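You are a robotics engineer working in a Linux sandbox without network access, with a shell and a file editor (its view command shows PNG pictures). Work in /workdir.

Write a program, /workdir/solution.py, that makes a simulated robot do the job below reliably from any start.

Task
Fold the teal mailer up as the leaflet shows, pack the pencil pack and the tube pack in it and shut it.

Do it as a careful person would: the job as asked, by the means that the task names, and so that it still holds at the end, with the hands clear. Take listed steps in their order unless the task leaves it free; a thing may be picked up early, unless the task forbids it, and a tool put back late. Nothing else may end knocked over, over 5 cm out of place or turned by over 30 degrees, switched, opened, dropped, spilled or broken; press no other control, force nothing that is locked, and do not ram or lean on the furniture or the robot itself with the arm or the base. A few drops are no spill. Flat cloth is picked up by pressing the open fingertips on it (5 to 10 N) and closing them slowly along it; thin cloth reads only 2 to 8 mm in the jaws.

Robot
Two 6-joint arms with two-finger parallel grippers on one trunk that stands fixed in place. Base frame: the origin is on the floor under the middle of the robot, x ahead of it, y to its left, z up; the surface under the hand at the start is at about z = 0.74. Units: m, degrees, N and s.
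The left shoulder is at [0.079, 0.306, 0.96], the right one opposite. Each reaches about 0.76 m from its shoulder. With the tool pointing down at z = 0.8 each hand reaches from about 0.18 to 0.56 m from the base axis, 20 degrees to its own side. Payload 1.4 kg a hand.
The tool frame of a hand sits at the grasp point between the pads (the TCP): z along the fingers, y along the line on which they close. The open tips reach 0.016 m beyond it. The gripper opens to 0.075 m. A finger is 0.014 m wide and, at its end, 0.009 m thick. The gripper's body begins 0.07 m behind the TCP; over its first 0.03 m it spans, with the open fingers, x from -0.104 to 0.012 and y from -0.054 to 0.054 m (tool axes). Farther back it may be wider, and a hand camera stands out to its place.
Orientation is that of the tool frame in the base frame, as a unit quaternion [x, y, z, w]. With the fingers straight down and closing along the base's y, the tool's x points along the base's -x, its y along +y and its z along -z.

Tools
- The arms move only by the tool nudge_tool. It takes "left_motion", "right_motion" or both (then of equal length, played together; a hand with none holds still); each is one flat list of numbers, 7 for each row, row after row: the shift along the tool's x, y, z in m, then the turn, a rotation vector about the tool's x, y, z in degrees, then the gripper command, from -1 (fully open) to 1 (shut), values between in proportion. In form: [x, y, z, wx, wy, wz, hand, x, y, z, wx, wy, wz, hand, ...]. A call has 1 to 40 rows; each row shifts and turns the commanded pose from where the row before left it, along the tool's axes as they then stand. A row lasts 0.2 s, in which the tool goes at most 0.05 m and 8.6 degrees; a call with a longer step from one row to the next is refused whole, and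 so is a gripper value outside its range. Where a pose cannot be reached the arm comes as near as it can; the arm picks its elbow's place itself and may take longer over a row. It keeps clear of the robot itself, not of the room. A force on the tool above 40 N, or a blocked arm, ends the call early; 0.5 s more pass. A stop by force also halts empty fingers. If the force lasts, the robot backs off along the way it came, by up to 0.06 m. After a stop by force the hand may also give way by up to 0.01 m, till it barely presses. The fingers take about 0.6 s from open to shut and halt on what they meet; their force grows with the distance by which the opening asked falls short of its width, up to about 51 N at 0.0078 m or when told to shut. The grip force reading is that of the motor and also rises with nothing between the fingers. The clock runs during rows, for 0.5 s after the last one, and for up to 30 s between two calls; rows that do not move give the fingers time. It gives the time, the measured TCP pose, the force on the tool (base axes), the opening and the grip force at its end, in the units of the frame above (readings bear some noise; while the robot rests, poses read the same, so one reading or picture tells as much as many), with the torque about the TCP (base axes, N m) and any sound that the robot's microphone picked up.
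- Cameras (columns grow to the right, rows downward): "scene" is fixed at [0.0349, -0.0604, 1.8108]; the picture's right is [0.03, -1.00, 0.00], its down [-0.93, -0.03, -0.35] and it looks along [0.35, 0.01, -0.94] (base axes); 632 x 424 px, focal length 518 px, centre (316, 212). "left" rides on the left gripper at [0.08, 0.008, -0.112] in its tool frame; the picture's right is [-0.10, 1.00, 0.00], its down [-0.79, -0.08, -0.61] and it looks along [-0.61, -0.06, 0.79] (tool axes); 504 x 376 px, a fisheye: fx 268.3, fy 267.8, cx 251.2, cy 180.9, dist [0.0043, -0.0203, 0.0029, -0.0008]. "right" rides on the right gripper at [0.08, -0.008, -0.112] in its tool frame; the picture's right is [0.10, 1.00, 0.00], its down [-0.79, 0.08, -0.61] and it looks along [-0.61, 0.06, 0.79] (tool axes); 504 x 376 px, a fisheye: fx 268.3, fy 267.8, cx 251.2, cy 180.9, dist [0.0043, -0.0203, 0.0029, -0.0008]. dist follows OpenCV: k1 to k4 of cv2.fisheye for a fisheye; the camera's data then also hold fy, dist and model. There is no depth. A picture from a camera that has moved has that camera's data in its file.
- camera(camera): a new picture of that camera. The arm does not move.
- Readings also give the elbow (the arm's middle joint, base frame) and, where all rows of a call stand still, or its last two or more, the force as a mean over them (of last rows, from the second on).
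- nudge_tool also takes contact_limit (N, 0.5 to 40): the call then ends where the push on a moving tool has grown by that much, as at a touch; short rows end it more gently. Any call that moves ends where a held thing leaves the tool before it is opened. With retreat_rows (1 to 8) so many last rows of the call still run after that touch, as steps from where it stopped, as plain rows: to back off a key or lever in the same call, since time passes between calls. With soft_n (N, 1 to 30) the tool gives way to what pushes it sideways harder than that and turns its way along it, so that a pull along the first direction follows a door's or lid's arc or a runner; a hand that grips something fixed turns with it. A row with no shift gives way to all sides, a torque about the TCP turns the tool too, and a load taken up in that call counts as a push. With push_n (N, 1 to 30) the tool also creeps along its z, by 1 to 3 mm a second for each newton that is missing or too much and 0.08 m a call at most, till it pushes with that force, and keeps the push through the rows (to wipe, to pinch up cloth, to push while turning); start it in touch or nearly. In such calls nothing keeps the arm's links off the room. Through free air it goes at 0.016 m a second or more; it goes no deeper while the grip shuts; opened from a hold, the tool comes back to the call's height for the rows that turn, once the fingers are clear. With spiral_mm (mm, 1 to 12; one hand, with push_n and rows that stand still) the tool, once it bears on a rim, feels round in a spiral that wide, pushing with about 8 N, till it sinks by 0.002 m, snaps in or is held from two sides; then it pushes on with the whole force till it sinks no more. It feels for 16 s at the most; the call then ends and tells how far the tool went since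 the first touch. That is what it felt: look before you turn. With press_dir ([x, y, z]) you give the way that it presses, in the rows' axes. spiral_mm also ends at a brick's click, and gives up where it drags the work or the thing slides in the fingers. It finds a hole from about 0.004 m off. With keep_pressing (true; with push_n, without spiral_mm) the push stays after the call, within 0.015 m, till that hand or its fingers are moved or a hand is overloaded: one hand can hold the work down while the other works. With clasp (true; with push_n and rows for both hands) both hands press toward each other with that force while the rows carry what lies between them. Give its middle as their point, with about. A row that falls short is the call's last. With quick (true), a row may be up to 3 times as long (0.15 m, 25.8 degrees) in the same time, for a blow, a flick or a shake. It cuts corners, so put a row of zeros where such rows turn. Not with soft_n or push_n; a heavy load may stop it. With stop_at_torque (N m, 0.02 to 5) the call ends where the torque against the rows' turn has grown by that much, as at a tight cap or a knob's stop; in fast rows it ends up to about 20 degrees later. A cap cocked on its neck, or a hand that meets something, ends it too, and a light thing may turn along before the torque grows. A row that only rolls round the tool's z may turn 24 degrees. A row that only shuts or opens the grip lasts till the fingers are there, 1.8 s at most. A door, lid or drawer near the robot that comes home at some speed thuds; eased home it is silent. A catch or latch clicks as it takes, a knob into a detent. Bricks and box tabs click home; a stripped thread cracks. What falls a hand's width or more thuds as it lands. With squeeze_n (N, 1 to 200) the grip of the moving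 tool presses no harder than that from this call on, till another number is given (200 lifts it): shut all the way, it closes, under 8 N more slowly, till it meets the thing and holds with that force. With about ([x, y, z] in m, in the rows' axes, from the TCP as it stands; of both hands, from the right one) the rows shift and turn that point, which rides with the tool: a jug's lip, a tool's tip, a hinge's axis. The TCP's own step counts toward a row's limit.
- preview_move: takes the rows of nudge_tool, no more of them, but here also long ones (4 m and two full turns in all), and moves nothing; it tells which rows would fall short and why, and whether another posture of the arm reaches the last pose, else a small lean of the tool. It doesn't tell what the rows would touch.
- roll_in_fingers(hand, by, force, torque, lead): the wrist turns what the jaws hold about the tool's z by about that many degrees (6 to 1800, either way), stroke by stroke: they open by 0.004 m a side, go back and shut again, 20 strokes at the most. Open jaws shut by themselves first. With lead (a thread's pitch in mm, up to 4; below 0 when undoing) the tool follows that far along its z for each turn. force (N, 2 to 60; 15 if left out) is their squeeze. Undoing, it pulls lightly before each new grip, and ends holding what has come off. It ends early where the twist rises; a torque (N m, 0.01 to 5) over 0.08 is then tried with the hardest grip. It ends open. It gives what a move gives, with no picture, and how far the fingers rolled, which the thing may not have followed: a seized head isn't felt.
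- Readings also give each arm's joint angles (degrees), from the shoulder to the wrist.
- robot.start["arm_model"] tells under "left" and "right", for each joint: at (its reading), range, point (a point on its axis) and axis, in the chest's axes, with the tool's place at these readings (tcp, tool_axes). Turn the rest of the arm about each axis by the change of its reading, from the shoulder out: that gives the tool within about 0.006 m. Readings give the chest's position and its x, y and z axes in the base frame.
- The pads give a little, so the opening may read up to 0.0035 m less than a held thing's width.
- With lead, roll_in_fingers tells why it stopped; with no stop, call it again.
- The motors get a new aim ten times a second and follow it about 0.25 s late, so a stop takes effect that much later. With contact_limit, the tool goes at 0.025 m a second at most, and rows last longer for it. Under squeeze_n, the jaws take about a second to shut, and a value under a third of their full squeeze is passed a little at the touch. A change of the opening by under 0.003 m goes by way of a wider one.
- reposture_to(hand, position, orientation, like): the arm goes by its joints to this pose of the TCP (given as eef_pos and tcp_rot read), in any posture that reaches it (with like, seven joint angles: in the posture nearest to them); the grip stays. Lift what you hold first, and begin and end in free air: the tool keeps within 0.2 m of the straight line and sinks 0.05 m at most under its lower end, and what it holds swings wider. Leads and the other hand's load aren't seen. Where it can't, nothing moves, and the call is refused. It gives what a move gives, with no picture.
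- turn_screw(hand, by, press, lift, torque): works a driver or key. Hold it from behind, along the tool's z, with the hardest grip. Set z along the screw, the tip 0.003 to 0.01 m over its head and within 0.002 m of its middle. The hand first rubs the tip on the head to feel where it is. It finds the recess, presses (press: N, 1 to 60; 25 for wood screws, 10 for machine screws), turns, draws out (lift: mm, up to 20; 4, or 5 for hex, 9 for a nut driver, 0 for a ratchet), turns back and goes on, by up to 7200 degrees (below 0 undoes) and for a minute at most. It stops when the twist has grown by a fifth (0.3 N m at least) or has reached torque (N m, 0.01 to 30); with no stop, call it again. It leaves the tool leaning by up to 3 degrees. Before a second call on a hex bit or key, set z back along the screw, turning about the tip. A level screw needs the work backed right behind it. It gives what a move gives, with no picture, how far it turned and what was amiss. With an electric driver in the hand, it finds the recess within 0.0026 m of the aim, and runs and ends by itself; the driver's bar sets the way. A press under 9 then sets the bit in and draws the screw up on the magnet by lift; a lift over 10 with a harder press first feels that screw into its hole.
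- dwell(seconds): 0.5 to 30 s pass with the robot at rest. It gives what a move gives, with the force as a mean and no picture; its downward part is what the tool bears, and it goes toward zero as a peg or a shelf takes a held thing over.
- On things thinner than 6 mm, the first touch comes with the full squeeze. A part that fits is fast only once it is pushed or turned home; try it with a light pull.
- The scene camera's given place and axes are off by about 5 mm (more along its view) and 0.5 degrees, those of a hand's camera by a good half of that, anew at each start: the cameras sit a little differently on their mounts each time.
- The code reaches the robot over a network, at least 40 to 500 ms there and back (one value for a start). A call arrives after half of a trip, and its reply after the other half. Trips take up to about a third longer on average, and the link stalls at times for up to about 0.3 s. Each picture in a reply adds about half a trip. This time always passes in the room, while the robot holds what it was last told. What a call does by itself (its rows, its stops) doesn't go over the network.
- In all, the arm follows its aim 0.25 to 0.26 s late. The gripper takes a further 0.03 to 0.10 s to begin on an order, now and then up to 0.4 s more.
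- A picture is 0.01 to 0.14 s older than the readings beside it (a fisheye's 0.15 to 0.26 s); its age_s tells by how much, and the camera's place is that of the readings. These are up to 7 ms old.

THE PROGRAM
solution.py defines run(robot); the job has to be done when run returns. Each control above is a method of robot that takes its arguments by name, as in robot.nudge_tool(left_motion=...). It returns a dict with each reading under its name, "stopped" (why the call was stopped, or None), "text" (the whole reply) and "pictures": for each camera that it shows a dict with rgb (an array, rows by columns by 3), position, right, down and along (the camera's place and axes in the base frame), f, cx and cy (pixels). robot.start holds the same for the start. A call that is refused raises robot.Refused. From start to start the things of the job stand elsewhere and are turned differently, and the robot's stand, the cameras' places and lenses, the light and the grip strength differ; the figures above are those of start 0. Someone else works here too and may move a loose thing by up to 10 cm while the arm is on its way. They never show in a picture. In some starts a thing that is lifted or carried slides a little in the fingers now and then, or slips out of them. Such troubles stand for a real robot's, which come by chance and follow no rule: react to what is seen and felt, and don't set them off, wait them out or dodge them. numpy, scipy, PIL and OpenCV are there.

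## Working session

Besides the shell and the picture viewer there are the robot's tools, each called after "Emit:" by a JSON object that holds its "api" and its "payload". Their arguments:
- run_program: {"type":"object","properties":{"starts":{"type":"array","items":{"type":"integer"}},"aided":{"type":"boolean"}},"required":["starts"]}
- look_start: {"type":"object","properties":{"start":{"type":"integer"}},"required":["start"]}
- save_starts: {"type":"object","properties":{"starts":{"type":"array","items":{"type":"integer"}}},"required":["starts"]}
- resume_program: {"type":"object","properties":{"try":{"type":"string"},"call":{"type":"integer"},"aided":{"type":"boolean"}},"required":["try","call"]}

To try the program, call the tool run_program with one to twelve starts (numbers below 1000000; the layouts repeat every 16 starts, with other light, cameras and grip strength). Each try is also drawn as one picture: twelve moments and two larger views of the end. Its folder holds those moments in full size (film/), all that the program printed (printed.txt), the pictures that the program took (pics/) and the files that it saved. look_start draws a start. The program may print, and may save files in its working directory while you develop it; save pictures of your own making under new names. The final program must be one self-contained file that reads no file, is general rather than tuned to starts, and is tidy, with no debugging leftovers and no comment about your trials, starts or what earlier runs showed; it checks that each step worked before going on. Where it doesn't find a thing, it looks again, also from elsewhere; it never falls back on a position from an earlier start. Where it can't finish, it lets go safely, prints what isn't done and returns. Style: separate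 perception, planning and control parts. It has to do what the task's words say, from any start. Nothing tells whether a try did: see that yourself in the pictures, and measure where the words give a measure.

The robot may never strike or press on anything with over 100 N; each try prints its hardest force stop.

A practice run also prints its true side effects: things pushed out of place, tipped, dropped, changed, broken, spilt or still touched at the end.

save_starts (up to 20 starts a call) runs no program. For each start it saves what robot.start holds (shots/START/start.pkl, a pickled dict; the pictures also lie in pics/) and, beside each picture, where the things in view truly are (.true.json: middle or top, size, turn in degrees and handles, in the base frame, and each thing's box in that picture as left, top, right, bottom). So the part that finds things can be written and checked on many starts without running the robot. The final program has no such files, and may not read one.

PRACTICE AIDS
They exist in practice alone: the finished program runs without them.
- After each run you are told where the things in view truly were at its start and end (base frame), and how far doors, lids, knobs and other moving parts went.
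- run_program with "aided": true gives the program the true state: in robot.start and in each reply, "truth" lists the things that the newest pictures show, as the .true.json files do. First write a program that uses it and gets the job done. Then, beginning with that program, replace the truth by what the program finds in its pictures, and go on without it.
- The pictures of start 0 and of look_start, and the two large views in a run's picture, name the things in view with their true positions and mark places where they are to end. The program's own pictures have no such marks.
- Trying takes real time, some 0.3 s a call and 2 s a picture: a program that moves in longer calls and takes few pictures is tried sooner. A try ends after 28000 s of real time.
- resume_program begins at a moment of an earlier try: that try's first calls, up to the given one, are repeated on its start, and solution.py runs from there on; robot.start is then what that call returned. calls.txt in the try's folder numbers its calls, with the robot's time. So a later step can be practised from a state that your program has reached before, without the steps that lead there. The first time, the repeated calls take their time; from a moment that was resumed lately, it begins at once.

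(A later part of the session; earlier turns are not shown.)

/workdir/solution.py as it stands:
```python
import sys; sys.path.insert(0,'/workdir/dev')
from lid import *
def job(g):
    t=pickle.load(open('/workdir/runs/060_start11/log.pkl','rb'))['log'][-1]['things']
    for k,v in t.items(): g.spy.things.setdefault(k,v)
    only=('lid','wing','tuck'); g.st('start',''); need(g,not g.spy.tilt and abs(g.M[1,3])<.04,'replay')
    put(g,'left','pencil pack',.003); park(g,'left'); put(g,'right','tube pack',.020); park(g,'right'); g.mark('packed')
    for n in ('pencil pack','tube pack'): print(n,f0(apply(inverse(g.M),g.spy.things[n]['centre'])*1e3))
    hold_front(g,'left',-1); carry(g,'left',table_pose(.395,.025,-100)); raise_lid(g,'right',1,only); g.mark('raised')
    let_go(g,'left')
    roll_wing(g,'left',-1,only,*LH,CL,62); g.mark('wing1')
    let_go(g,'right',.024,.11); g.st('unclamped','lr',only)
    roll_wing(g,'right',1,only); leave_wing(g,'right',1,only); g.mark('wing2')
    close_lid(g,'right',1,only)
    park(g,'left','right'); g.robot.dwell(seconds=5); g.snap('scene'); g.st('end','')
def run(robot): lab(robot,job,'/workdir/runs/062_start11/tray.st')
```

```bash
cd /workdir; for n in 058 060 062; do echo "--- $n"; cut -c1-175 runs/${n}_start11/printed.txt | head -26; done; cat runs/060_start11/solution.py
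```

```text
--- 058
   look left 171 0.89 local [0 -2 -1] [ 0.4  0.3 -0. ]
80 at t172 [401 5 -91] back=82 back ear+=-42 back ear-=-42 front ear-=-2 lid=-45* |L[-116 -80 19] e[-0 -0 -1] F[-1 -1 0] w0 g34
81 hooked t173 [401 5 -91] back=82 back ear+=-42 back ear-=-42 front ear-=20 lid=-45* |L[-119 -53 18] e[-1 -1 -2] F[0 -1 0] w0 g34
82 end t176 [402 5 -91] back=82 back ear+=-42 back ear-=-42 front ear-=171 lid=-45* |L[-56 -39 19] e[2 -5 -0] F[-2 0 -0] w0 g34
83 off t178 [402 5 -91] back=82 back ear+=-42 back ear-=-42 front ear-=88 lid=-45* |L[-126 -14 75] e[-1 -1 -1] F[0 -2 0] w0 g34
   look left 244 0.86 local [2 -4 2] [ 0.4 -0.   0. ]
86 at t188 [402 5 -91] back=82 back ear+=-42 back ear-=-42 front ear-=88* lid=-45* |L[-104 101 22] e[-1 -1 -2] F[-2 4 -0] w0 g34
87 hooked t189 [402 5 -91] back=87 back ear+=-42 back ear-=23 front ear-=88 lid=-45* |L[-116 48 22] e[-0 -1 -1] F[0 4 -2] w0 g34
88 end t192 [402 4 -91] back=80 back ear+=-42* back ear-=161 front ear-=88 lid=-45 |L[-62 40 26] e[-2 9 5] F[-3 -2 1] w0 g34
89 off t195 [402 4 -91] back=80 back ear+=-43 back ear-=83 front ear-=88 lid=-45* |L[-127 10 75] e[-1 0 -1] F[1 3 -1] w0 g33
MARK folded 89
   look left 141 0.87 local [1 -0 -1] [ 0.  -0.  -0.1]
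92 ear grip t202 [402 4 -91] back=80 back ear+=-43* back ear-=89 front ear-=88 inner-=0 outer-=0 top-=0 |L[-85 33 44] e[0 -1 -1] F[-0 0 2] w2 g51
93 stood t204 [402 4 -91] back=93 back ear+=-43* back ear-=89 front ear-=88 inner-=0 outer-=0 top-=0 |L[-83 24 41] e[2 -1 1] F[1 4 2] w2 g51
95 let go t206 [402 4 -91] back=89 back ear+=-42 back ear-=83 front ear-=88 inner-=0* outer-=0 top-=0 |L[-87 28 85] e[-2 0 -2] F[1 2 -1] w30 g0
MARK ears 95
   look left 327 0.92 local [1 -6 1] [ 0. -0. -0.]
99 tilt t214 [403 3 -91]tilt8 back=89 back ear+=-42 back ear-=83* front ear-=88 inner-=0 outer-=0 top-=0 |L[-230 -12 13] e[-1 -0 -1] F[-0 -0 1] w0 g39 |R[58 -50 17] e[0 2 6] F
101 down t218 [404 3 -91] back=88 back ear+=-42 back ear-=83 front ear-=88 inner-=6 outer-=13 top-=7 |L[-193 -15 20] e[-2 -3 -2] F[-0 1 -2] w0 g39
MARK under-1 101
102 over t222 [404 3 -91] back=86 back ear+=-42 back ear-=90 front ear-=90 inner-=11 outer-=90 top-=83 |L[-71 -10 49] e[-0 -0 -0] F[0 -2 3] w50 g0
103 side t225 [404 3 -91] back=86 back ear+=-42 back ear-=90 front ear-=89 inner-=62 outer-=89 top-=98 |L[-79 -11 28] e[1 -1 2] F[-0 -1 1] w34 g0
104 shut t227 [404 3 -91] back=86 back ear+=-42 back ear-=92 front ear-=93 inner-=103 outer-=90 top-=70 |L[-78 -9 27] e[9 1 7] F[-1 0 7] w16 g12
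MARK rolled-1 104
   EXTRA {'heard': 'click'}
105 upright t229 [404 3 -91] back=86 back ear+=-42 back ear-=89 front ear-=90 inner-=99 outer-=90 top-=81 |L[-79 -8 25] e[6 2 7] F[3 1 5] w10 g8
--- 060
107 light t233 [407 3 -92] back=81 back ear+=-42 back ear-=90 inner-=112 outer-=90 top-=67 |L[-78 -11 19] e[7 -1 1] F[3 -1 0] w9 g20
108 slid t235 [407 3 -92] back=81 back ear+=-42 back ear-=90 inner-=108 outer-=90 top-=72 |L[-79 -15 13] e[5 -5 8] F[3 0 26] w9 g20
109 seated t236 [407 3 -92] back=82 back ear+=-42 back ear-=90 inner-=107 outer-=90 top-=74 |L[-77 -12 17] e[3 2 4] F[1 -1 10] w9 g20
111 swapped t240 [408 4 -91]tilt1 back=82 back ear+=-42* back ear-=90 top-=75 |L[-77 -12 17] e[2 2 4] F[0 0 9] w9 g19 |R[90 -55 78] e[-1 -0 -0] F[-1 -1 -2] w30 g0
MARK swapped 111
   look right 185 0.92 local [-1 3 -1] [-0.2 -0.1  0.1]
114 at t248 [408 4 -91]tilt1 back=82 back ear+=-42* back ear-=90 front ear+=-0 top-=75 |R[116 -77 19] e[-1 1 -1] F[0 -1 0] w0 g39
115 hooked t250 [408 4 -91]tilt1 back=82 back ear+=-42* back ear-=90 front ear+=18 top-=75 |R[119 -51 17] e[-0 -1 -3] F[-1 -2 1] w0 g39
116 end t252 [407 4 -91]tilt1 back=82 back ear+=-42 back ear-=90 front ear+=172 top-=75 |R[55 -40 18] e[-3 -9 -1] F[2 1 2] w0 g39
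117 off t255 [407 4 -91] back=82 back ear+=-42 back ear-=90 front ear+=89 top-=75 |R[124 -6 76] e[-1 3 0] F[-1 1 -1] w0 g39
   look right 180 0.92 local [-0 1 1] [-0.1 -0.   0.3]
120 at t264 [407 4 -91] back=82 back ear+=-42 back ear-=90 front ear+=89* top-=75 |R[102 101 22] e[-1 -1 -2] F[1 3 -1] w0 g40
121 hooked t266 [407 4 -91] back=82* back ear+=25 back ear-=90 front ear+=89 top-=75 |R[116 50 22] e[0 1 -1] F[0 3 -1] w0 g39
122 end t269 [408 5 -91] back=82 back ear+=159 back ear-=90 front ear+=89 top-=75 |R[60 38 24] e[0 8 3] F[2 -2 1] w0 g39
123 off t272 [408 5 -91] back=82* back ear+=82 back ear-=90 front ear+=89 top-=75 |R[126 11 76] e[0 2 0] F[-0 1 -2] w0 g39
MARK ears 123
   look right 276 0.89 local [-1 2 1] [ 0.1 -0.3 -0.1]
127 tilt t278 [406 6 -92]tilt10 back=82 back ear+=82* back ear-=90 inner+=0 outer+=0 top+=1 top-=74 |L[-79 -10 19] e[-0 4 5] F[0 2 2] w9 g18 |R[228 -5 13] e[-1 -1 -1] F[0 -1 0
129 down t282 [406 5 -92]tilt2 back=82 back ear+=82 back ear-=90 inner+=7 outer+=15 top+=8 top-=75 |R[190 -8 20] e[0 -3 -2] F[1 1 -1] w0 g40
MARK under1 129
130 over t286 [406 5 -92] back=82 back ear+=90 back ear-=89 inner+=14 outer+=90 top+=82 top-=74 |R[74 -10 49] e[4 0 -0] F[4 -2 4] w50 g0
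131 side t290 [406 5 -92] back=83 back ear+=89 back ear-=89 inner+=73 outer+=90 top+=88 top-=75 |R[81 -9 26] e[1 1 1] F[-0 -1 2] w33 g0
132 shut t292 [406 5 -92] back=83 back ear+=90 back ear-=90 inner+=111 outer+=90 top+=68 top-=75 |R[84 -8 25] e[-4 2 5] F[1 -1 3] w12 g17
MARK rolled1 132
133 upright t294 [406 5 -92] back=83 back ear+=90 back ear-=89 inner+=107 outer+=90 top+=73 top-=75 |R[83 -7 22] e[-2 3 3] F[-1 1 3] w9 g7
134 open t296 [406 5 -92] back=83 back ear+=89 back ear-=89 inner+=106 outer+=90 top+=73 top-=76 |L[-77 -13 16] e[1 1 3] F[-2 -2 12] w9 g19 |R[83 -8 22] e[-2 2 3] F[-1 0 -0] w
--- 062
108 light t234 [407 3 -92] back=81 back ear+=-42 back ear-=90 inner-=112 top-=67 |L[-78 -11 19] e[7 -1 0] F[3 -1 2] w9 g20
109 slid t236 [407 3 -92] back=81 back ear+=-42 back ear-=90 inner-=108 top-=72 |L[-80 -15 13] e[5 -5 8] F[3 -0 27] w9 g19
110 seated t238 [407 3 -92] back=82 back ear+=-42 back ear-=90 inner-=106 top-=74 |L[-76 -12 17] e[3 3 4] F[1 1 10] w9 g19
   look right 190 0.92 local [-1 2 -1] [-0.2 -0.1  0.1]
115 at t249 [408 4 -91]tilt1 back=82 back ear+=-42* back ear-=90 front ear+=-0 top-=75 |R[116 -78 18] e[-1 -0 -2] F[-0 -0 1] w0 g39
116 hooked t251 [408 4 -91]tilt1 back=82 back ear+=-42* back ear-=90 front ear+=19 top-=75 |R[119 -51 17] e[-0 -1 -3] F[0 -1 2] w0 g39
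117 end t253 [407 4 -91] back=82 back ear+=-42 back ear-=90 front ear+=172 top-=75 |R[55 -39 18] e[-3 -8 -1] F[1 -1 1] w0 g39
118 off t256 [407 4 -91] back=82 back ear+=-42 back ear-=90 front ear+=89 top-=75 |R[124 -8 76] e[-1 1 0] F[0 -2 -2] w0 g40
   look right 180 0.94 local [-1 1 1] [-0.2 -0.   0.3]
121 at t265 [407 4 -91] back=82 back ear+=-42 back ear-=90 front ear+=89* top-=75 |R[102 99 20] e[-1 -3 -4] F[-0 1 0] w0 g40
122 hooked t266 [406 4 -92] back=82* back ear+=25 back ear-=90 front ear+=88 top-=75 |R[115 52 22] e[-0 0 -1] F[0 2 -0] w0 g39
123 end t269 [408 5 -90] back=82 back ear+=160 back ear-=90 front ear+=88 top-=75 |R[62 38 24] e[1 9 3] F[2 -4 0] w0 g40
124 off t272 [408 5 -91] back=82* back ear+=83 back ear-=90 front ear+=88 top-=75 |R[126 10 76] e[-0 1 -0] F[-0 0 -1] w0 g39
MARK ears 124
   look right 276 0.89 local [-1 3 1] [ 0.1 -0.3 -0.1]
128 tilt t278 [406 6 -92]tilt10 inner+=0 outer+=0 top+=1 top-=75 |L[-79 -10 19] e[-1 4 5] F[1 2 1] w9 g18 |R[228 -5 13] e[-1 -1 -1] F[1 -0 2] w0 g39
131 down t282 [406 5 -92]tilt2 inner+=7 outer+=14 top+=8 top-=75 |R[191 -6 20] e[1 -1 -2] F[1 2 -2] w0 g40
132 over t286 [406 5 -92]tilt1 inner+=14 outer+=90 top+=83 top-=75 |R[75 -9 49] e[4 1 -0] F[3 -0 4] w50 g0
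133 side t289 [405 5 -92] inner+=74 outer+=90 top+=88 top-=75 |R[82 -9 26] e[1 0 0] F[1 -2 2] w33 g0
134 shut t291 [405 5 -92] inner+=111 outer+=90 top+=69 top-=75 |R[85 -6 25] e[-3 3 5] F[0 0 4] w12 g15
135 upright t293 [405 5 -92] inner+=108 outer+=90 top+=73 top-=76 |R[83 -7 20] e[-2 2 1] F[-2 -0 2] w9 g27
136 slid t296 [405 5 -92] inner+=107 outer+=90 top+=73 top-=76 |R[86 -11 13] e[1 -2 9] F[1 -1 28] w9 g28
MARK side 137
138 open t299 [405 5 -92] back=83 back ear+=89 back ear-=90* front=87 front ear+=89 front ear-=89 inner+=106 inner-=104 lid=-46* outer+=90 outer-=90 top+=73 top-=75 tuck=11* |
MARK tray 140
put tube pack margin 9 b -25
import sys; sys.path.insert(0,'/workdir/dev')
from clear import *
def job(g):
    s=1; h,o='right','left'; only=('ear+','outer+','top+','inner+','back','front'); M=g.M
    seat(g,o,-1,('outer-','top-','inner-','back'))
    T=g.arms[h].pose; g.move({h:[Way(T,0),Way(T,.03)]},hold=2); g.move({h:Way(shifted(T,-T[:3,2]*.08))},shift=.02); g.st('swapped','lr',('top-','back')); g.mark('swapped')
    for wall in ('front','back'): ear_stroke3(g,h,wall,s,('ear+','back','top-'))
    g.mark('ears')
    roll_side(g,h,s,('outer+','top','inner+','back')); g.mark('side')
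    seat(g,h,1,('outer+','top','inner+','back'))
    g.move({k:[Way(g.arms[k].pose,0),Way(g.arms[k].pose,.028)] for k in HANDS},hold=2,squeeze_n=200); g.st('open','lr'); g.mark('open')
    g.move({k:Way(shifted(g.arms[k].pose,UP*.08)) for k in HANDS},shift=.015); park(g,'left','right'); g.snap('scene'); g.st('free',''); g.mark('tray')
def run(robot): lab(robot,job,'/workdir/runs/058_start11/side.st')
```

```bash
cd /workdir; ls -la . src dev; wc -l src/*.py dev/*.py
```

```text
.:
total 48
drwxr-xr-x  9 agent agent 4096 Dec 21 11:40 .
drwxr-xr-x 22 root  root  4096 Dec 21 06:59 ..
drwxr-xr-x  3 agent agent 4096 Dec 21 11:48 dev
drwxr-xr-x  2 agent agent 4096 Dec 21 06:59 pics
drwxr-xr-x 71 agent agent 4096 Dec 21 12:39 runs
drwxr-xr-x 18 agent agent 4096 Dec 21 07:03 shots
-rw-r--r--  1 agent agent 1071 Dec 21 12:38 solution.py
drwxr-xr-x  3 agent agent 4096 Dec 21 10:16 src
drwxr-xr-x  3 agent agent 4096 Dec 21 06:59 start0
drwxr-xr-x  2 agent agent 4096 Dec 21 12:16 tmp

dev:
total 140
drwxr-xr-x 3 agent agent  4096 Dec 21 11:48 .
drwxr-xr-x 9 agent agent  4096 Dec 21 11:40 ..
drwxr-xr-x 2 agent agent  4096 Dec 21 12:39 __pycache__
-rw-r--r-- 1 agent agent  2264 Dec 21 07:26 armfit.py
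-rw-r--r-- 1 agent agent  2084 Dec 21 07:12 cam.py
-rw-r--r-- 1 agent agent 12358 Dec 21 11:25 clear.py
-rw-r--r-- 1 agent agent  1815 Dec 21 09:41 feas.py
-rw-r--r-- 1 agent agent  2507 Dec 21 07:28 flatfit.py
-rw-r--r-- 1 agent agent   521 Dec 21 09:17 flex.py
-rw-r--r-- 1 agent agent  2792 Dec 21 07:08 kin.py
-rw-r--r-- 1 agent agent  1206 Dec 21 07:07 kin0.py
-rw-r--r-- 1 agent agent  4518 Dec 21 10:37 lab.py
-rw-r--r-- 1 agent agent 16961 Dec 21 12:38 lid.py
-rw-r--r-- 1 agent agent   687 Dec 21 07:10 mont.py
-rw-r--r-- 1 agent agent  3661 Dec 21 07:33 mountfit.py
-rw-r--r-- 1 agent agent  6906 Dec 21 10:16 ops.py
-rw-r--r-- 1 agent agent  5505 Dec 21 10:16 ops2.py
-rw-r--r-- 1 agent agent  1667 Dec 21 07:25 ortho.py
-rw-r--r-- 1 agent agent  4596 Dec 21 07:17 rig.py
-rw-r--r-- 1 agent agent  2201 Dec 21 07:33 rig2.py
-rw-r--r-- 1 agent agent 10174 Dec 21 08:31 rig3.py
-rw-r--r-- 1 agent agent  1561 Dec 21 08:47 viz.py

src:
total 60
drwxr-xr-x 3 agent agent  4096 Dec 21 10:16 .
drwxr-xr-x 9 agent agent  4096 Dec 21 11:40 ..
drwxr-xr-x 2 agent agent  4096 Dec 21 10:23 __pycache__
-rw-r--r-- 1 agent agent  8574 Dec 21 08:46 a_geometry.py
-rw-r--r-- 1 agent agent  7319 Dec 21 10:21 b2_planning.py
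-rw-r--r-- 1 agent agent 17939 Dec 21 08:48 b_perception.py
-rw-r--r-- 1 agent agent  5807 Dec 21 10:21 c_control.py
   240 src/a_geometry.py
   165 src/b2_planning.py
   343 src/b_perception.py
   123 src/c_control.py
    37 dev/armfit.py
    33 dev/cam.py
   166 dev/clear.py
    26 dev/feas.py
    35 dev/flatfit.py
    10 dev/flex.py
    53 dev/kin.py
    20 dev/kin0.py
    73 dev/lab.py
   215 dev/lid.py
    13 dev/mont.py
    55 dev/mountfit.py
   105 dev/ops.py
    82 dev/ops2.py
    24 dev/ortho.py
    80 dev/rig.py
    35 dev/rig2.py
   143 dev/rig3.py
    21 dev/viz.py
  2097 total
```

```bash
cd /workdir; cat src/a_geometry.py src/b2_planning.py
```

```text
"""Fold the teal mailer, pack the two packs in it and shut it."""
import cv2
import numpy as np
from scipy.ndimage import map_coordinates
from scipy.optimize import least_squares
from scipy.spatial.transform import Rotation

# ======================================================================================
# Geometry
# ======================================================================================

HANDS = ("left", "right")
SIDE = {"left": 1.0, "right": -1.0}
OTHER = {"left": "right", "right": "left"}
EX, EY, UP = np.eye(3)
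MM = 1e-3
TABLE = 0.74
TIP = 0.016


def sind(a):
    return np.sin(np.radians(a))


def cosd(a):
    return np.cos(np.radians(a))


def wrap(a, period=360.0):
    return (a + period / 2) % period - period / 2


def unit(v):
    v = np.asarray(v, float)
    return v / (np.linalg.norm(v, axis=-1, keepdims=True) + 1e-12)


def exp_rot(v):
    t = float(np.sqrt(v[0] ** 2 + v[1] ** 2 + v[2] ** 2)) + 1e-12
    k = np.array([[0, -v[2], v[1]], [v[2], 0, -v[0]], [-v[1], v[0], 0]]) / t
    return np.eye(3) + np.sin(t) * k + (1 - np.cos(t)) * k @ k


def log_rot(R):
    return Rotation.from_matrix(R).as_rotvec()


def turn(axis, degrees):
    return exp_rot(unit(axis) * np.radians(degrees))


def pose(p=(0, 0, 0), R=np.eye(3)):
    T = np.eye(4)
    T[:3, :3], T[:3, 3] = R, p
    return T


def inverse(T):
    return pose(-T[:3, :3].T @ T[:3, 3], T[:3, :3].T)


def apply(T, points):
    return np.asarray(points, float) @ T[:3, :3].T + T[:3, 3]


def shifted(T, d):
    return pose(T[:3, 3] + d, T[:3, :3])


def nudged(T, twist):
    """T shifted by twist[:3] and turned about its own origin by twist[3:], in outer axes."""
    return pose(T[:3, 3] + twist[:3], exp_rot(twist[3:]) @ T[:3, :3])


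def frame(z, x):
    z = unit(z)
    x = unit(x - z * np.dot(x, z))
    return np.column_stack([x, np.cross(z, x), z])


def table_pose(x, y, yaw):
    return pose([x, y, TABLE], turn(UP, yaw))


def yaw_of(T):
    return float(np.degrees(np.arctan2(T[1, 0], T[0, 0])))


def between(A, B, t):
    R = A[:3, :3] @ exp_rot(t * log_rot(A[:3, :3].T @ B[:3, :3]))
    return pose(A[:3, 3] * (1 - t) + B[:3, 3] * t, R)


def steps(A, B, shift, degrees):
    angle = np.degrees(np.linalg.norm(log_rot(A[:3, :3].T @ B[:3, :3])))
    return max(1, int(np.ceil(max(np.linalg.norm(A[:3, 3] - B[:3, 3]) / shift, angle / degrees) - 1e-9)))


class Kinematics:
    """One arm's joint chain, all joints at zero, and its closed-form inverse."""

    LOW = np.radians([-148, -88, 2, -88, 2, -118])
    HIGH = np.radians([173, 118, 175, 88, 178, 118])

    def __init__(self, hand):
        s = self.side = SIDE[hand]
        y = 0.3 * s
        self.shoulder = np.array([0.06, y, 0.96])
        self.points = np.array([[0.06, y, 0.92], [0.08, y, 0.96], [0.08, y, 1.224],
                                [0.02, y, 1.469], [0.02, y, 1.543], [0.02, y, 1.543]])
        self.axes = np.array([[0, 0, -s], [0, 1, 0], [0, 1, 0], [0, 1, 0], [-s, 0, 0], [0, 1, 0]], float)
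        self.tool = pose([0.064, y - s * 0.1663, 1.543], [[1, 0, 0], [0, 0, -s], [0, s, 0]])

    def chain(self, q):
        """The tool pose, and a point on each joint's axis with that axis."""
        T, points, axes = np.eye(4), [], []
        for p, a, angle in zip(self.points, self.axes, q):
            points.append(apply(T, p))
            axes.append(T[:3, :3] @ a)
            R = exp_rot(a * angle)
            T = T @ pose(p - R @ p, R)
        return T @ self.tool, np.array(points), np.array(axes)

    def forward(self, q):
        return self.chain(q)[0]

    def jacobian(self, q):
        T, points, axes = self.chain(q)
        return np.vstack([np.cross(axes, T[:3, 3] - points).T, axes.T])

    def solve(self, T):
        """Joint angles for a tool pose, or None beyond the arm's length."""
        s, R = self.side, T[:3, :3]
        wrist = T[:3, 3] - 0.1663 * R[:, 2] - 0.044 * R[:, 0] - self.shoulder
        azimuth = np.arctan2(wrist[1], wrist[0])
        z = exp_rot([0, 0, -azimuth]) @ R[:, 2]
        pitch = np.arctan2(z[0], z[2]) % (2 * np.pi)
        r = np.hypot(wrist[0], wrist[1]) - 0.02 - 0.074 * np.sin(pitch)
        h = wrist[2] - 0.074 * np.cos(pitch)
        upper, fore, crank = 0.264, np.hypot(0.06, 0.245), np.arctan2(0.06, 0.245)
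        c = (r * r + h * h - upper ** 2 - fore ** 2) / (2 * upper * fore)
        if abs(c) > 1:
            return None
        elbow = np.arccos(c)
        lift = np.arctan2(r, h) - np.arctan2(fore * np.sin(elbow), upper + fore * np.cos(elbow))
        q = np.array([-s * azimuth, lift, elbow + crank, pitch - lift - elbow - crank,
                      np.arccos(np.clip(-s * z[1], -1, 1)), 0.0])
        unrolled, _, axes = self.chain(q)
        x = unrolled[:3, 0]
        q[5] = np.arctan2(np.cross(x, R[:, 0]) @ axes[5], x @ R[:, 0])
        return q

    def margin(self, T):
        """Degrees left to the nearest joint limit or to a stretched elbow."""
        q = self.solve(T)
        if q is None:
            return -90.0
        return float(np.degrees(min(np.minimum(q - self.LOW, self.HIGH - q).min(), q[2] - 0.4)))


KINEMATICS = {hand: Kinematics(hand) for hand in HANDS}


# ======================================================================================
# The mailer: u runs along its length, v toward the lid, w up
# ======================================================================================

CARD = 3 * MM
HALF_LENGTH, HALF_WIDTH, WALL = 88 * MM, 51.5 * MM, 58 * MM


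class Panel:
    """A convex piece of the blank. Its outline (mm) begins and ends on its crease."""

    def __init__(self, name, parent, outward, outline, creases=()):
        self.name, self.parent = name, parent
        self.outline = np.column_stack([np.array(outline) * MM, np.zeros(len(outline))])
        self.hinge = (self.outline[0] + self.outline[-1]) / 2
        self.axis = np.cross([*outward, 0.0], UP)
        self.middle = self.outline.mean(0)
        self.along = unit(np.roll(self.outline, -1, 0) - self.outline)
        self.normals = np.cross(self.along, UP)
        self.normals *= np.sign(((self.outline - self.middle) * self.normals).sum(1))[:, None]
        self.creases = {len(outline) - 1, *creases}

    def contains(self, points, margin=0.0):
        return (points @ self.normals.T - (self.outline * self.normals).sum(1) < margin).all(-1)


def _panels():
    def symmetric(half):
        return half + [(-u, v) for u, v in reversed(half)]

    corner = [(49 + 22 * cosd(a), 238 + 22 * sind(a)) for a in (0, 30, 60, 90)]
    panels = [
        Panel("floor", None, (1, 0), symmetric([(88, -51.5), (88, 51.5)]), (0, 1, 2)),
        Panel("front", "floor", (0, -1), symmetric([(85, -51.5), (85, -109.5)]), (0, 2)),
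        Panel("back", "floor", (0, 1), symmetric([(85, 51.5), (85, 109.5)]), (0, 1, 2)),
        Panel("lid", "back", (0, 1), symmetric([(77, 109.5), (77, 209)]), (0, 1, 2)),
        Panel("tuck", "lid", (0, 1), symmetric([(71, 209)] + corner)),
    ]
    ear = [(85, 55), (130, 55), (130, 92), (108, 107), (85, 107)]
    wing = [(77, 114), (85, 116), (95, 121), (105, 129), (115, 140), (125, 154), (125, 186), (77, 203)]
    for s, tag in ((1, "+"), (-1, "-")):
        def add(name, parent, outline, creases=()):
            panels.append(Panel(name + tag, parent, (s, 0), [(s * u, v) for u, v in outline], creases))

        add("front ear", "front", [(u, -v) for u, v in ear])
        add("back ear", "back", ear)
        add("wing", "lid", wing)
        add("outer", "floor", [(88, -53), (146.3, -53), (146.3, 53), (88, 53)], (1,))
        add("top", "outer" + tag, [(146.3, -49.5), (153, -49.5), (153, 49.5), (146.3, 49.5)], (1,))
        add("inner", "top" + tag, [(153, -49.5), (209.5, -47), (209.5, 47), (153, 49.5)])
    return panels


PANELS = _panels()
INDEX = {panel.name: k for k, panel in enumerate(PANELS)}
PARENT = [INDEX.get(panel.parent, -1) for panel in PANELS]


def panel_poses(M, angles):
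    """For each panel, the motion from the flat blank's mid-plane to its place; angles in radians."""
    poses = [M @ pose([0, 0, CARD / 2])]
    for panel, parent, angle in zip(PANELS[1:], PARENT[1:], angles):
        R = exp_rot(panel.axis * angle)
        poses.append(poses[parent] @ pose(panel.hinge - R @ panel.hinge, R))
    return np.array(poses)


def carried_by():
    """Which panels (rows) each crease (columns) carries."""
    table = np.zeros((len(PANELS), len(PANELS)), bool)
    for k in range(1, len(PANELS)):
        table[k] = table[PARENT[k]]
        table[k, k] = True
    return table[:, 1:]


CARRIED = carried_by()
from b_perception import *
from scipy.spatial import ConvexHull
# ======================================================================================
# Planning
# ======================================================================================

OPEN = 0.075
FINGER = 8 * MM
STIFFNESS = np.array([80, 80, 80, 10, 10, 10.0])
STICTION = np.radians([0.28, 0.88, 0.53, 0.52, 0.42, 0.45])
SAG = np.radians([0, 0, -0.22, 0.08, -0.05, 0])


class Setback(Exception):
    """A step did not go as planned."""


class Way:
    """A true tool pose, the jaws' opening, and the force and torque to exert at a point of the tool."""

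    def __init__(self, T, opening=None, force=(0, 0, 0), point=(0, 0, TIP), torque=(0, 0, 0)):
        self.T, self.opening = T, opening
        self.force, self.point, self.torque = (np.array(v, float) for v in (force, point, torque))

    def toward(self, other, t):
        def mix(a, b):
            return a * (1 - t) + b * t

        point = mix(self.point, other.point)
        R = between(self.T, other.T, t)[:3, :3]
        p = mix(apply(self.T, point), apply(other.T, point)) - R @ point
        return Way(pose(p, R), mix(self.opening, other.opening), mix(self.force, other.force), point,
                   mix(self.torque, other.torque))

    def wrench(self):
        return np.concatenate([self.force, np.cross(self.T[:3, :3] @ self.point, self.force) + self.torque])


def reach(M, p, R, point=(0, 0, TIP), opening=None, force=(0, 0, 0), torque=(0, 0, 0)):
    """The way that puts a point of the tool at p with orientation R, all given in the frame M."""
    return Way(M @ pose(np.asarray(p, float) - R @ point, R), opening, M[:3, :3] @ force, point, M[:3, :3] @ torque)


BALLS = np.array([[0, 0, 9], [92, 0, -123], [-50, 0, -90], [-44, 0, -166]]) * MM


def trunk_gap(T):
    """How far a hand keeps from the robot's own trunk and shoulders."""
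    P = apply(T, BALLS)
    gaps = np.hypot(np.maximum(P[:, 0] - 0.153, 0), np.maximum(P[:, 2] - 0.86, 0)) - [0.025, 0.025, 0.07, 0.08]
    return min(gaps.min(), np.hypot(T[0, 3] - 0.06, abs(T[1, 3]) - 0.3) - 0.2)


def hand_gap(A, B):
    """How far two hands keep from each other."""
    radii = np.array([0.025, 0.025, 0.07, 0.07])
    return (np.linalg.norm(apply(A, BALLS)[:, None] - apply(B, BALLS), axis=2) - radii[:, None] - radii).min()


def comfort(hand, way):
    """The least margin of a way, in degrees to a joint's limit or millimetres to the trunk."""
    kinematics = KINEMATICS[hand]
    margin = kinematics.margin(way.T)
    if margin < 0:
        return margin
    margin = min(margin, trunk_gap(way.T) / MM)
    if way.force.any():
        q = kinematics.solve(way.T)
        q = q + kinematics.jacobian(q).T @ way.wrench() / STIFFNESS
        margin = min(margin, np.degrees(np.minimum(q - kinematics.LOW, kinematics.HIGH - q).min()),
                     trunk_gap(kinematics.forward(q)) / MM)
    return margin


def cuboid(xs, ys, zs):
    return np.array([[x, y, z] for x in xs for y in ys for z in zs]) * MM


FINGER_SOLIDS = [cuboid((-7, 7), (0, 8), (-12, 16)), gripper_solids(0)[0] * [1, 1, 1] - [0, 0, 3 * MM]]
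HAND_SOLIDS = [cuboid((-104, 12), (-54, 54), (-70, -100)), cuboid((-85, 0), (-40, 40), (-100, -200)),
               cuboid((0, 85), (-10, 10), (-105, -122)), cuboid((72, 114), (-24, 24), (-98, -145))]
FINGER_FACES, HAND_FACES = ([ConvexHull(solid).equations for solid in solids] for solids in (FINGER_SOLIDS, HAND_SOLIDS))


def _panel_samples(panel, spacing=12 * MM):
    low, high = panel.outline.min(0), panel.outline.max(0)
    grid = np.array([[u, v, 0] for u in np.arange(low[0], high[0], 2 * spacing) for v in np.arange(low[1], high[1], 2 * spacing)])
    borders = [np.linspace(a, b, int(np.linalg.norm(b - a) / spacing) + 1, endpoint=False)
               for a, b in zip(panel.outline, np.roll(panel.outline, -1, 0))]
    return np.vstack([grid[panel.contains(grid)]] + borders)


PANEL_SAMPLES = [_panel_samples(panel) for panel in PANELS]


def mailer_points(M, angles):
    return np.vstack([apply(T, samples) for T, samples in zip(panel_poses(M, angles), PANEL_SAMPLES)])


def room_gap(T, opening, points):
    """How far a hand keeps from the table and from these points."""
    local = (points - T[:3, 3]) @ T[:3, :3]
    folded = np.column_stack([local[:, 0], abs(local[:, 1]) - opening / 2, local[:, 2]])
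    gaps = [(X @ faces[:, :3].T + faces[:, 3]).max(1).min()
            for X, solids in ((folded, FINGER_FACES), (local, HAND_FACES)) for faces in solids]
    finger = np.vstack(FINGER_SOLIDS) + [0, opening / 2, 0]
    corners = np.vstack(HAND_SOLIDS + [finger, finger * [1, -1, 1]])
    return min(*gaps, apply(T, corners)[:, 2].min() - TABLE)


def raised(hand, T, lift):
    """A reachable pose this much above T, leaning toward the shoulder as far as it must."""
    p = T[:3, 3] + UP * lift
    home = unit((KINEMATICS[hand].shoulder - p) * [1, 1, 0])
    tilt = np.cross(T[:3, 2], -UP)
    upright = exp_rot(unit(tilt) * np.arccos(np.clip(-T[2, 2], -1, 1))) @ T[:3, :3]
    easy = pose(p, turn(np.cross(UP, home), 35) @ upright)
    options = [between(pose(p, T[:3, :3]), easy, t) for t in np.linspace(0, 1, 7)]
    return next((S for S in options if comfort(hand, Way(S)) > 8), None)


def line(A, B):
    count = steps(A, B, 0.025, 8)
    return [between(A, B, (k + 1) / count) for k in range(count)]


def swing(hand, A, B):
    """Poses from A to B that turn each joint evenly and do not dip."""
    kinematics = KINEMATICS[hand]
    a, b = kinematics.solve(A), kinematics.solve(B)
    count = max(steps(A, B, 0.04, 8), int(np.degrees(abs(b - a).max()) / 8) + 1)
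    poses = []
    for t in np.arange(1, count + 1) / count:
        T = kinematics.forward(a + (b - a) * t)
        high = shifted(T, UP * max(A[2, 3] * (1 - t) + B[2, 3] * t - T[2, 3], 0))
        poses.append(high if kinematics.margin(high) > 3 else T)
    return poses


def route(hand, start, goal, points, other):
    """Ways through free air from start to goal, clear of the points and of the other hand's pose."""
    if KINEMATICS[hand].margin(goal.T) < 0:
        raise Setback(f"the {hand} hand cannot reach {np.round(goal.T[:3, 3], 3)}")

    def gap(T, opening):
        return min(room_gap(T, opening, points), hand_gap(T, other) + 0.02, trunk_gap(T) + 0.02)

    opening = max(start.opening, goal.opening)
    ends = [(way.T[:3, 3], gap(way.T, way.opening)) for way in (start, goal)]
    best = (-np.inf, None)
    for height in np.arange(0.74, 1.07, 0.04):
        A, B = (raised(hand, way.T, max(height - way.T[2, 3], 0)) if height > way.T[2, 3] else way.T for way in (start, goal))
        if A is None or B is None:
            continue
        ways = [Way(T, start.opening) for T in line(start.T, A)] + [Way(T, opening) for T in swing(hand, A, B)]
        ways += [Way(T, goal.opening) for T in line(B, goal.T)]
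        slack = min(min(gap(way.T, way.opening) - min(0.03, *(g + 0.3 * np.linalg.norm(way.T[:3, 3] - p) for p, g in ends)),
                        KINEMATICS[hand].margin(way.T)) for way in ways)
        if slack > best[0]:
            best = (slack, ways)
        if slack > -2 * MM:
            break
    if best[0] < -0.03:
        raise Setback(f"the {hand} hand finds no free way to {np.round(goal.T[:3, 3], 3)}")
    return best[1][:-1] + [goal]
```

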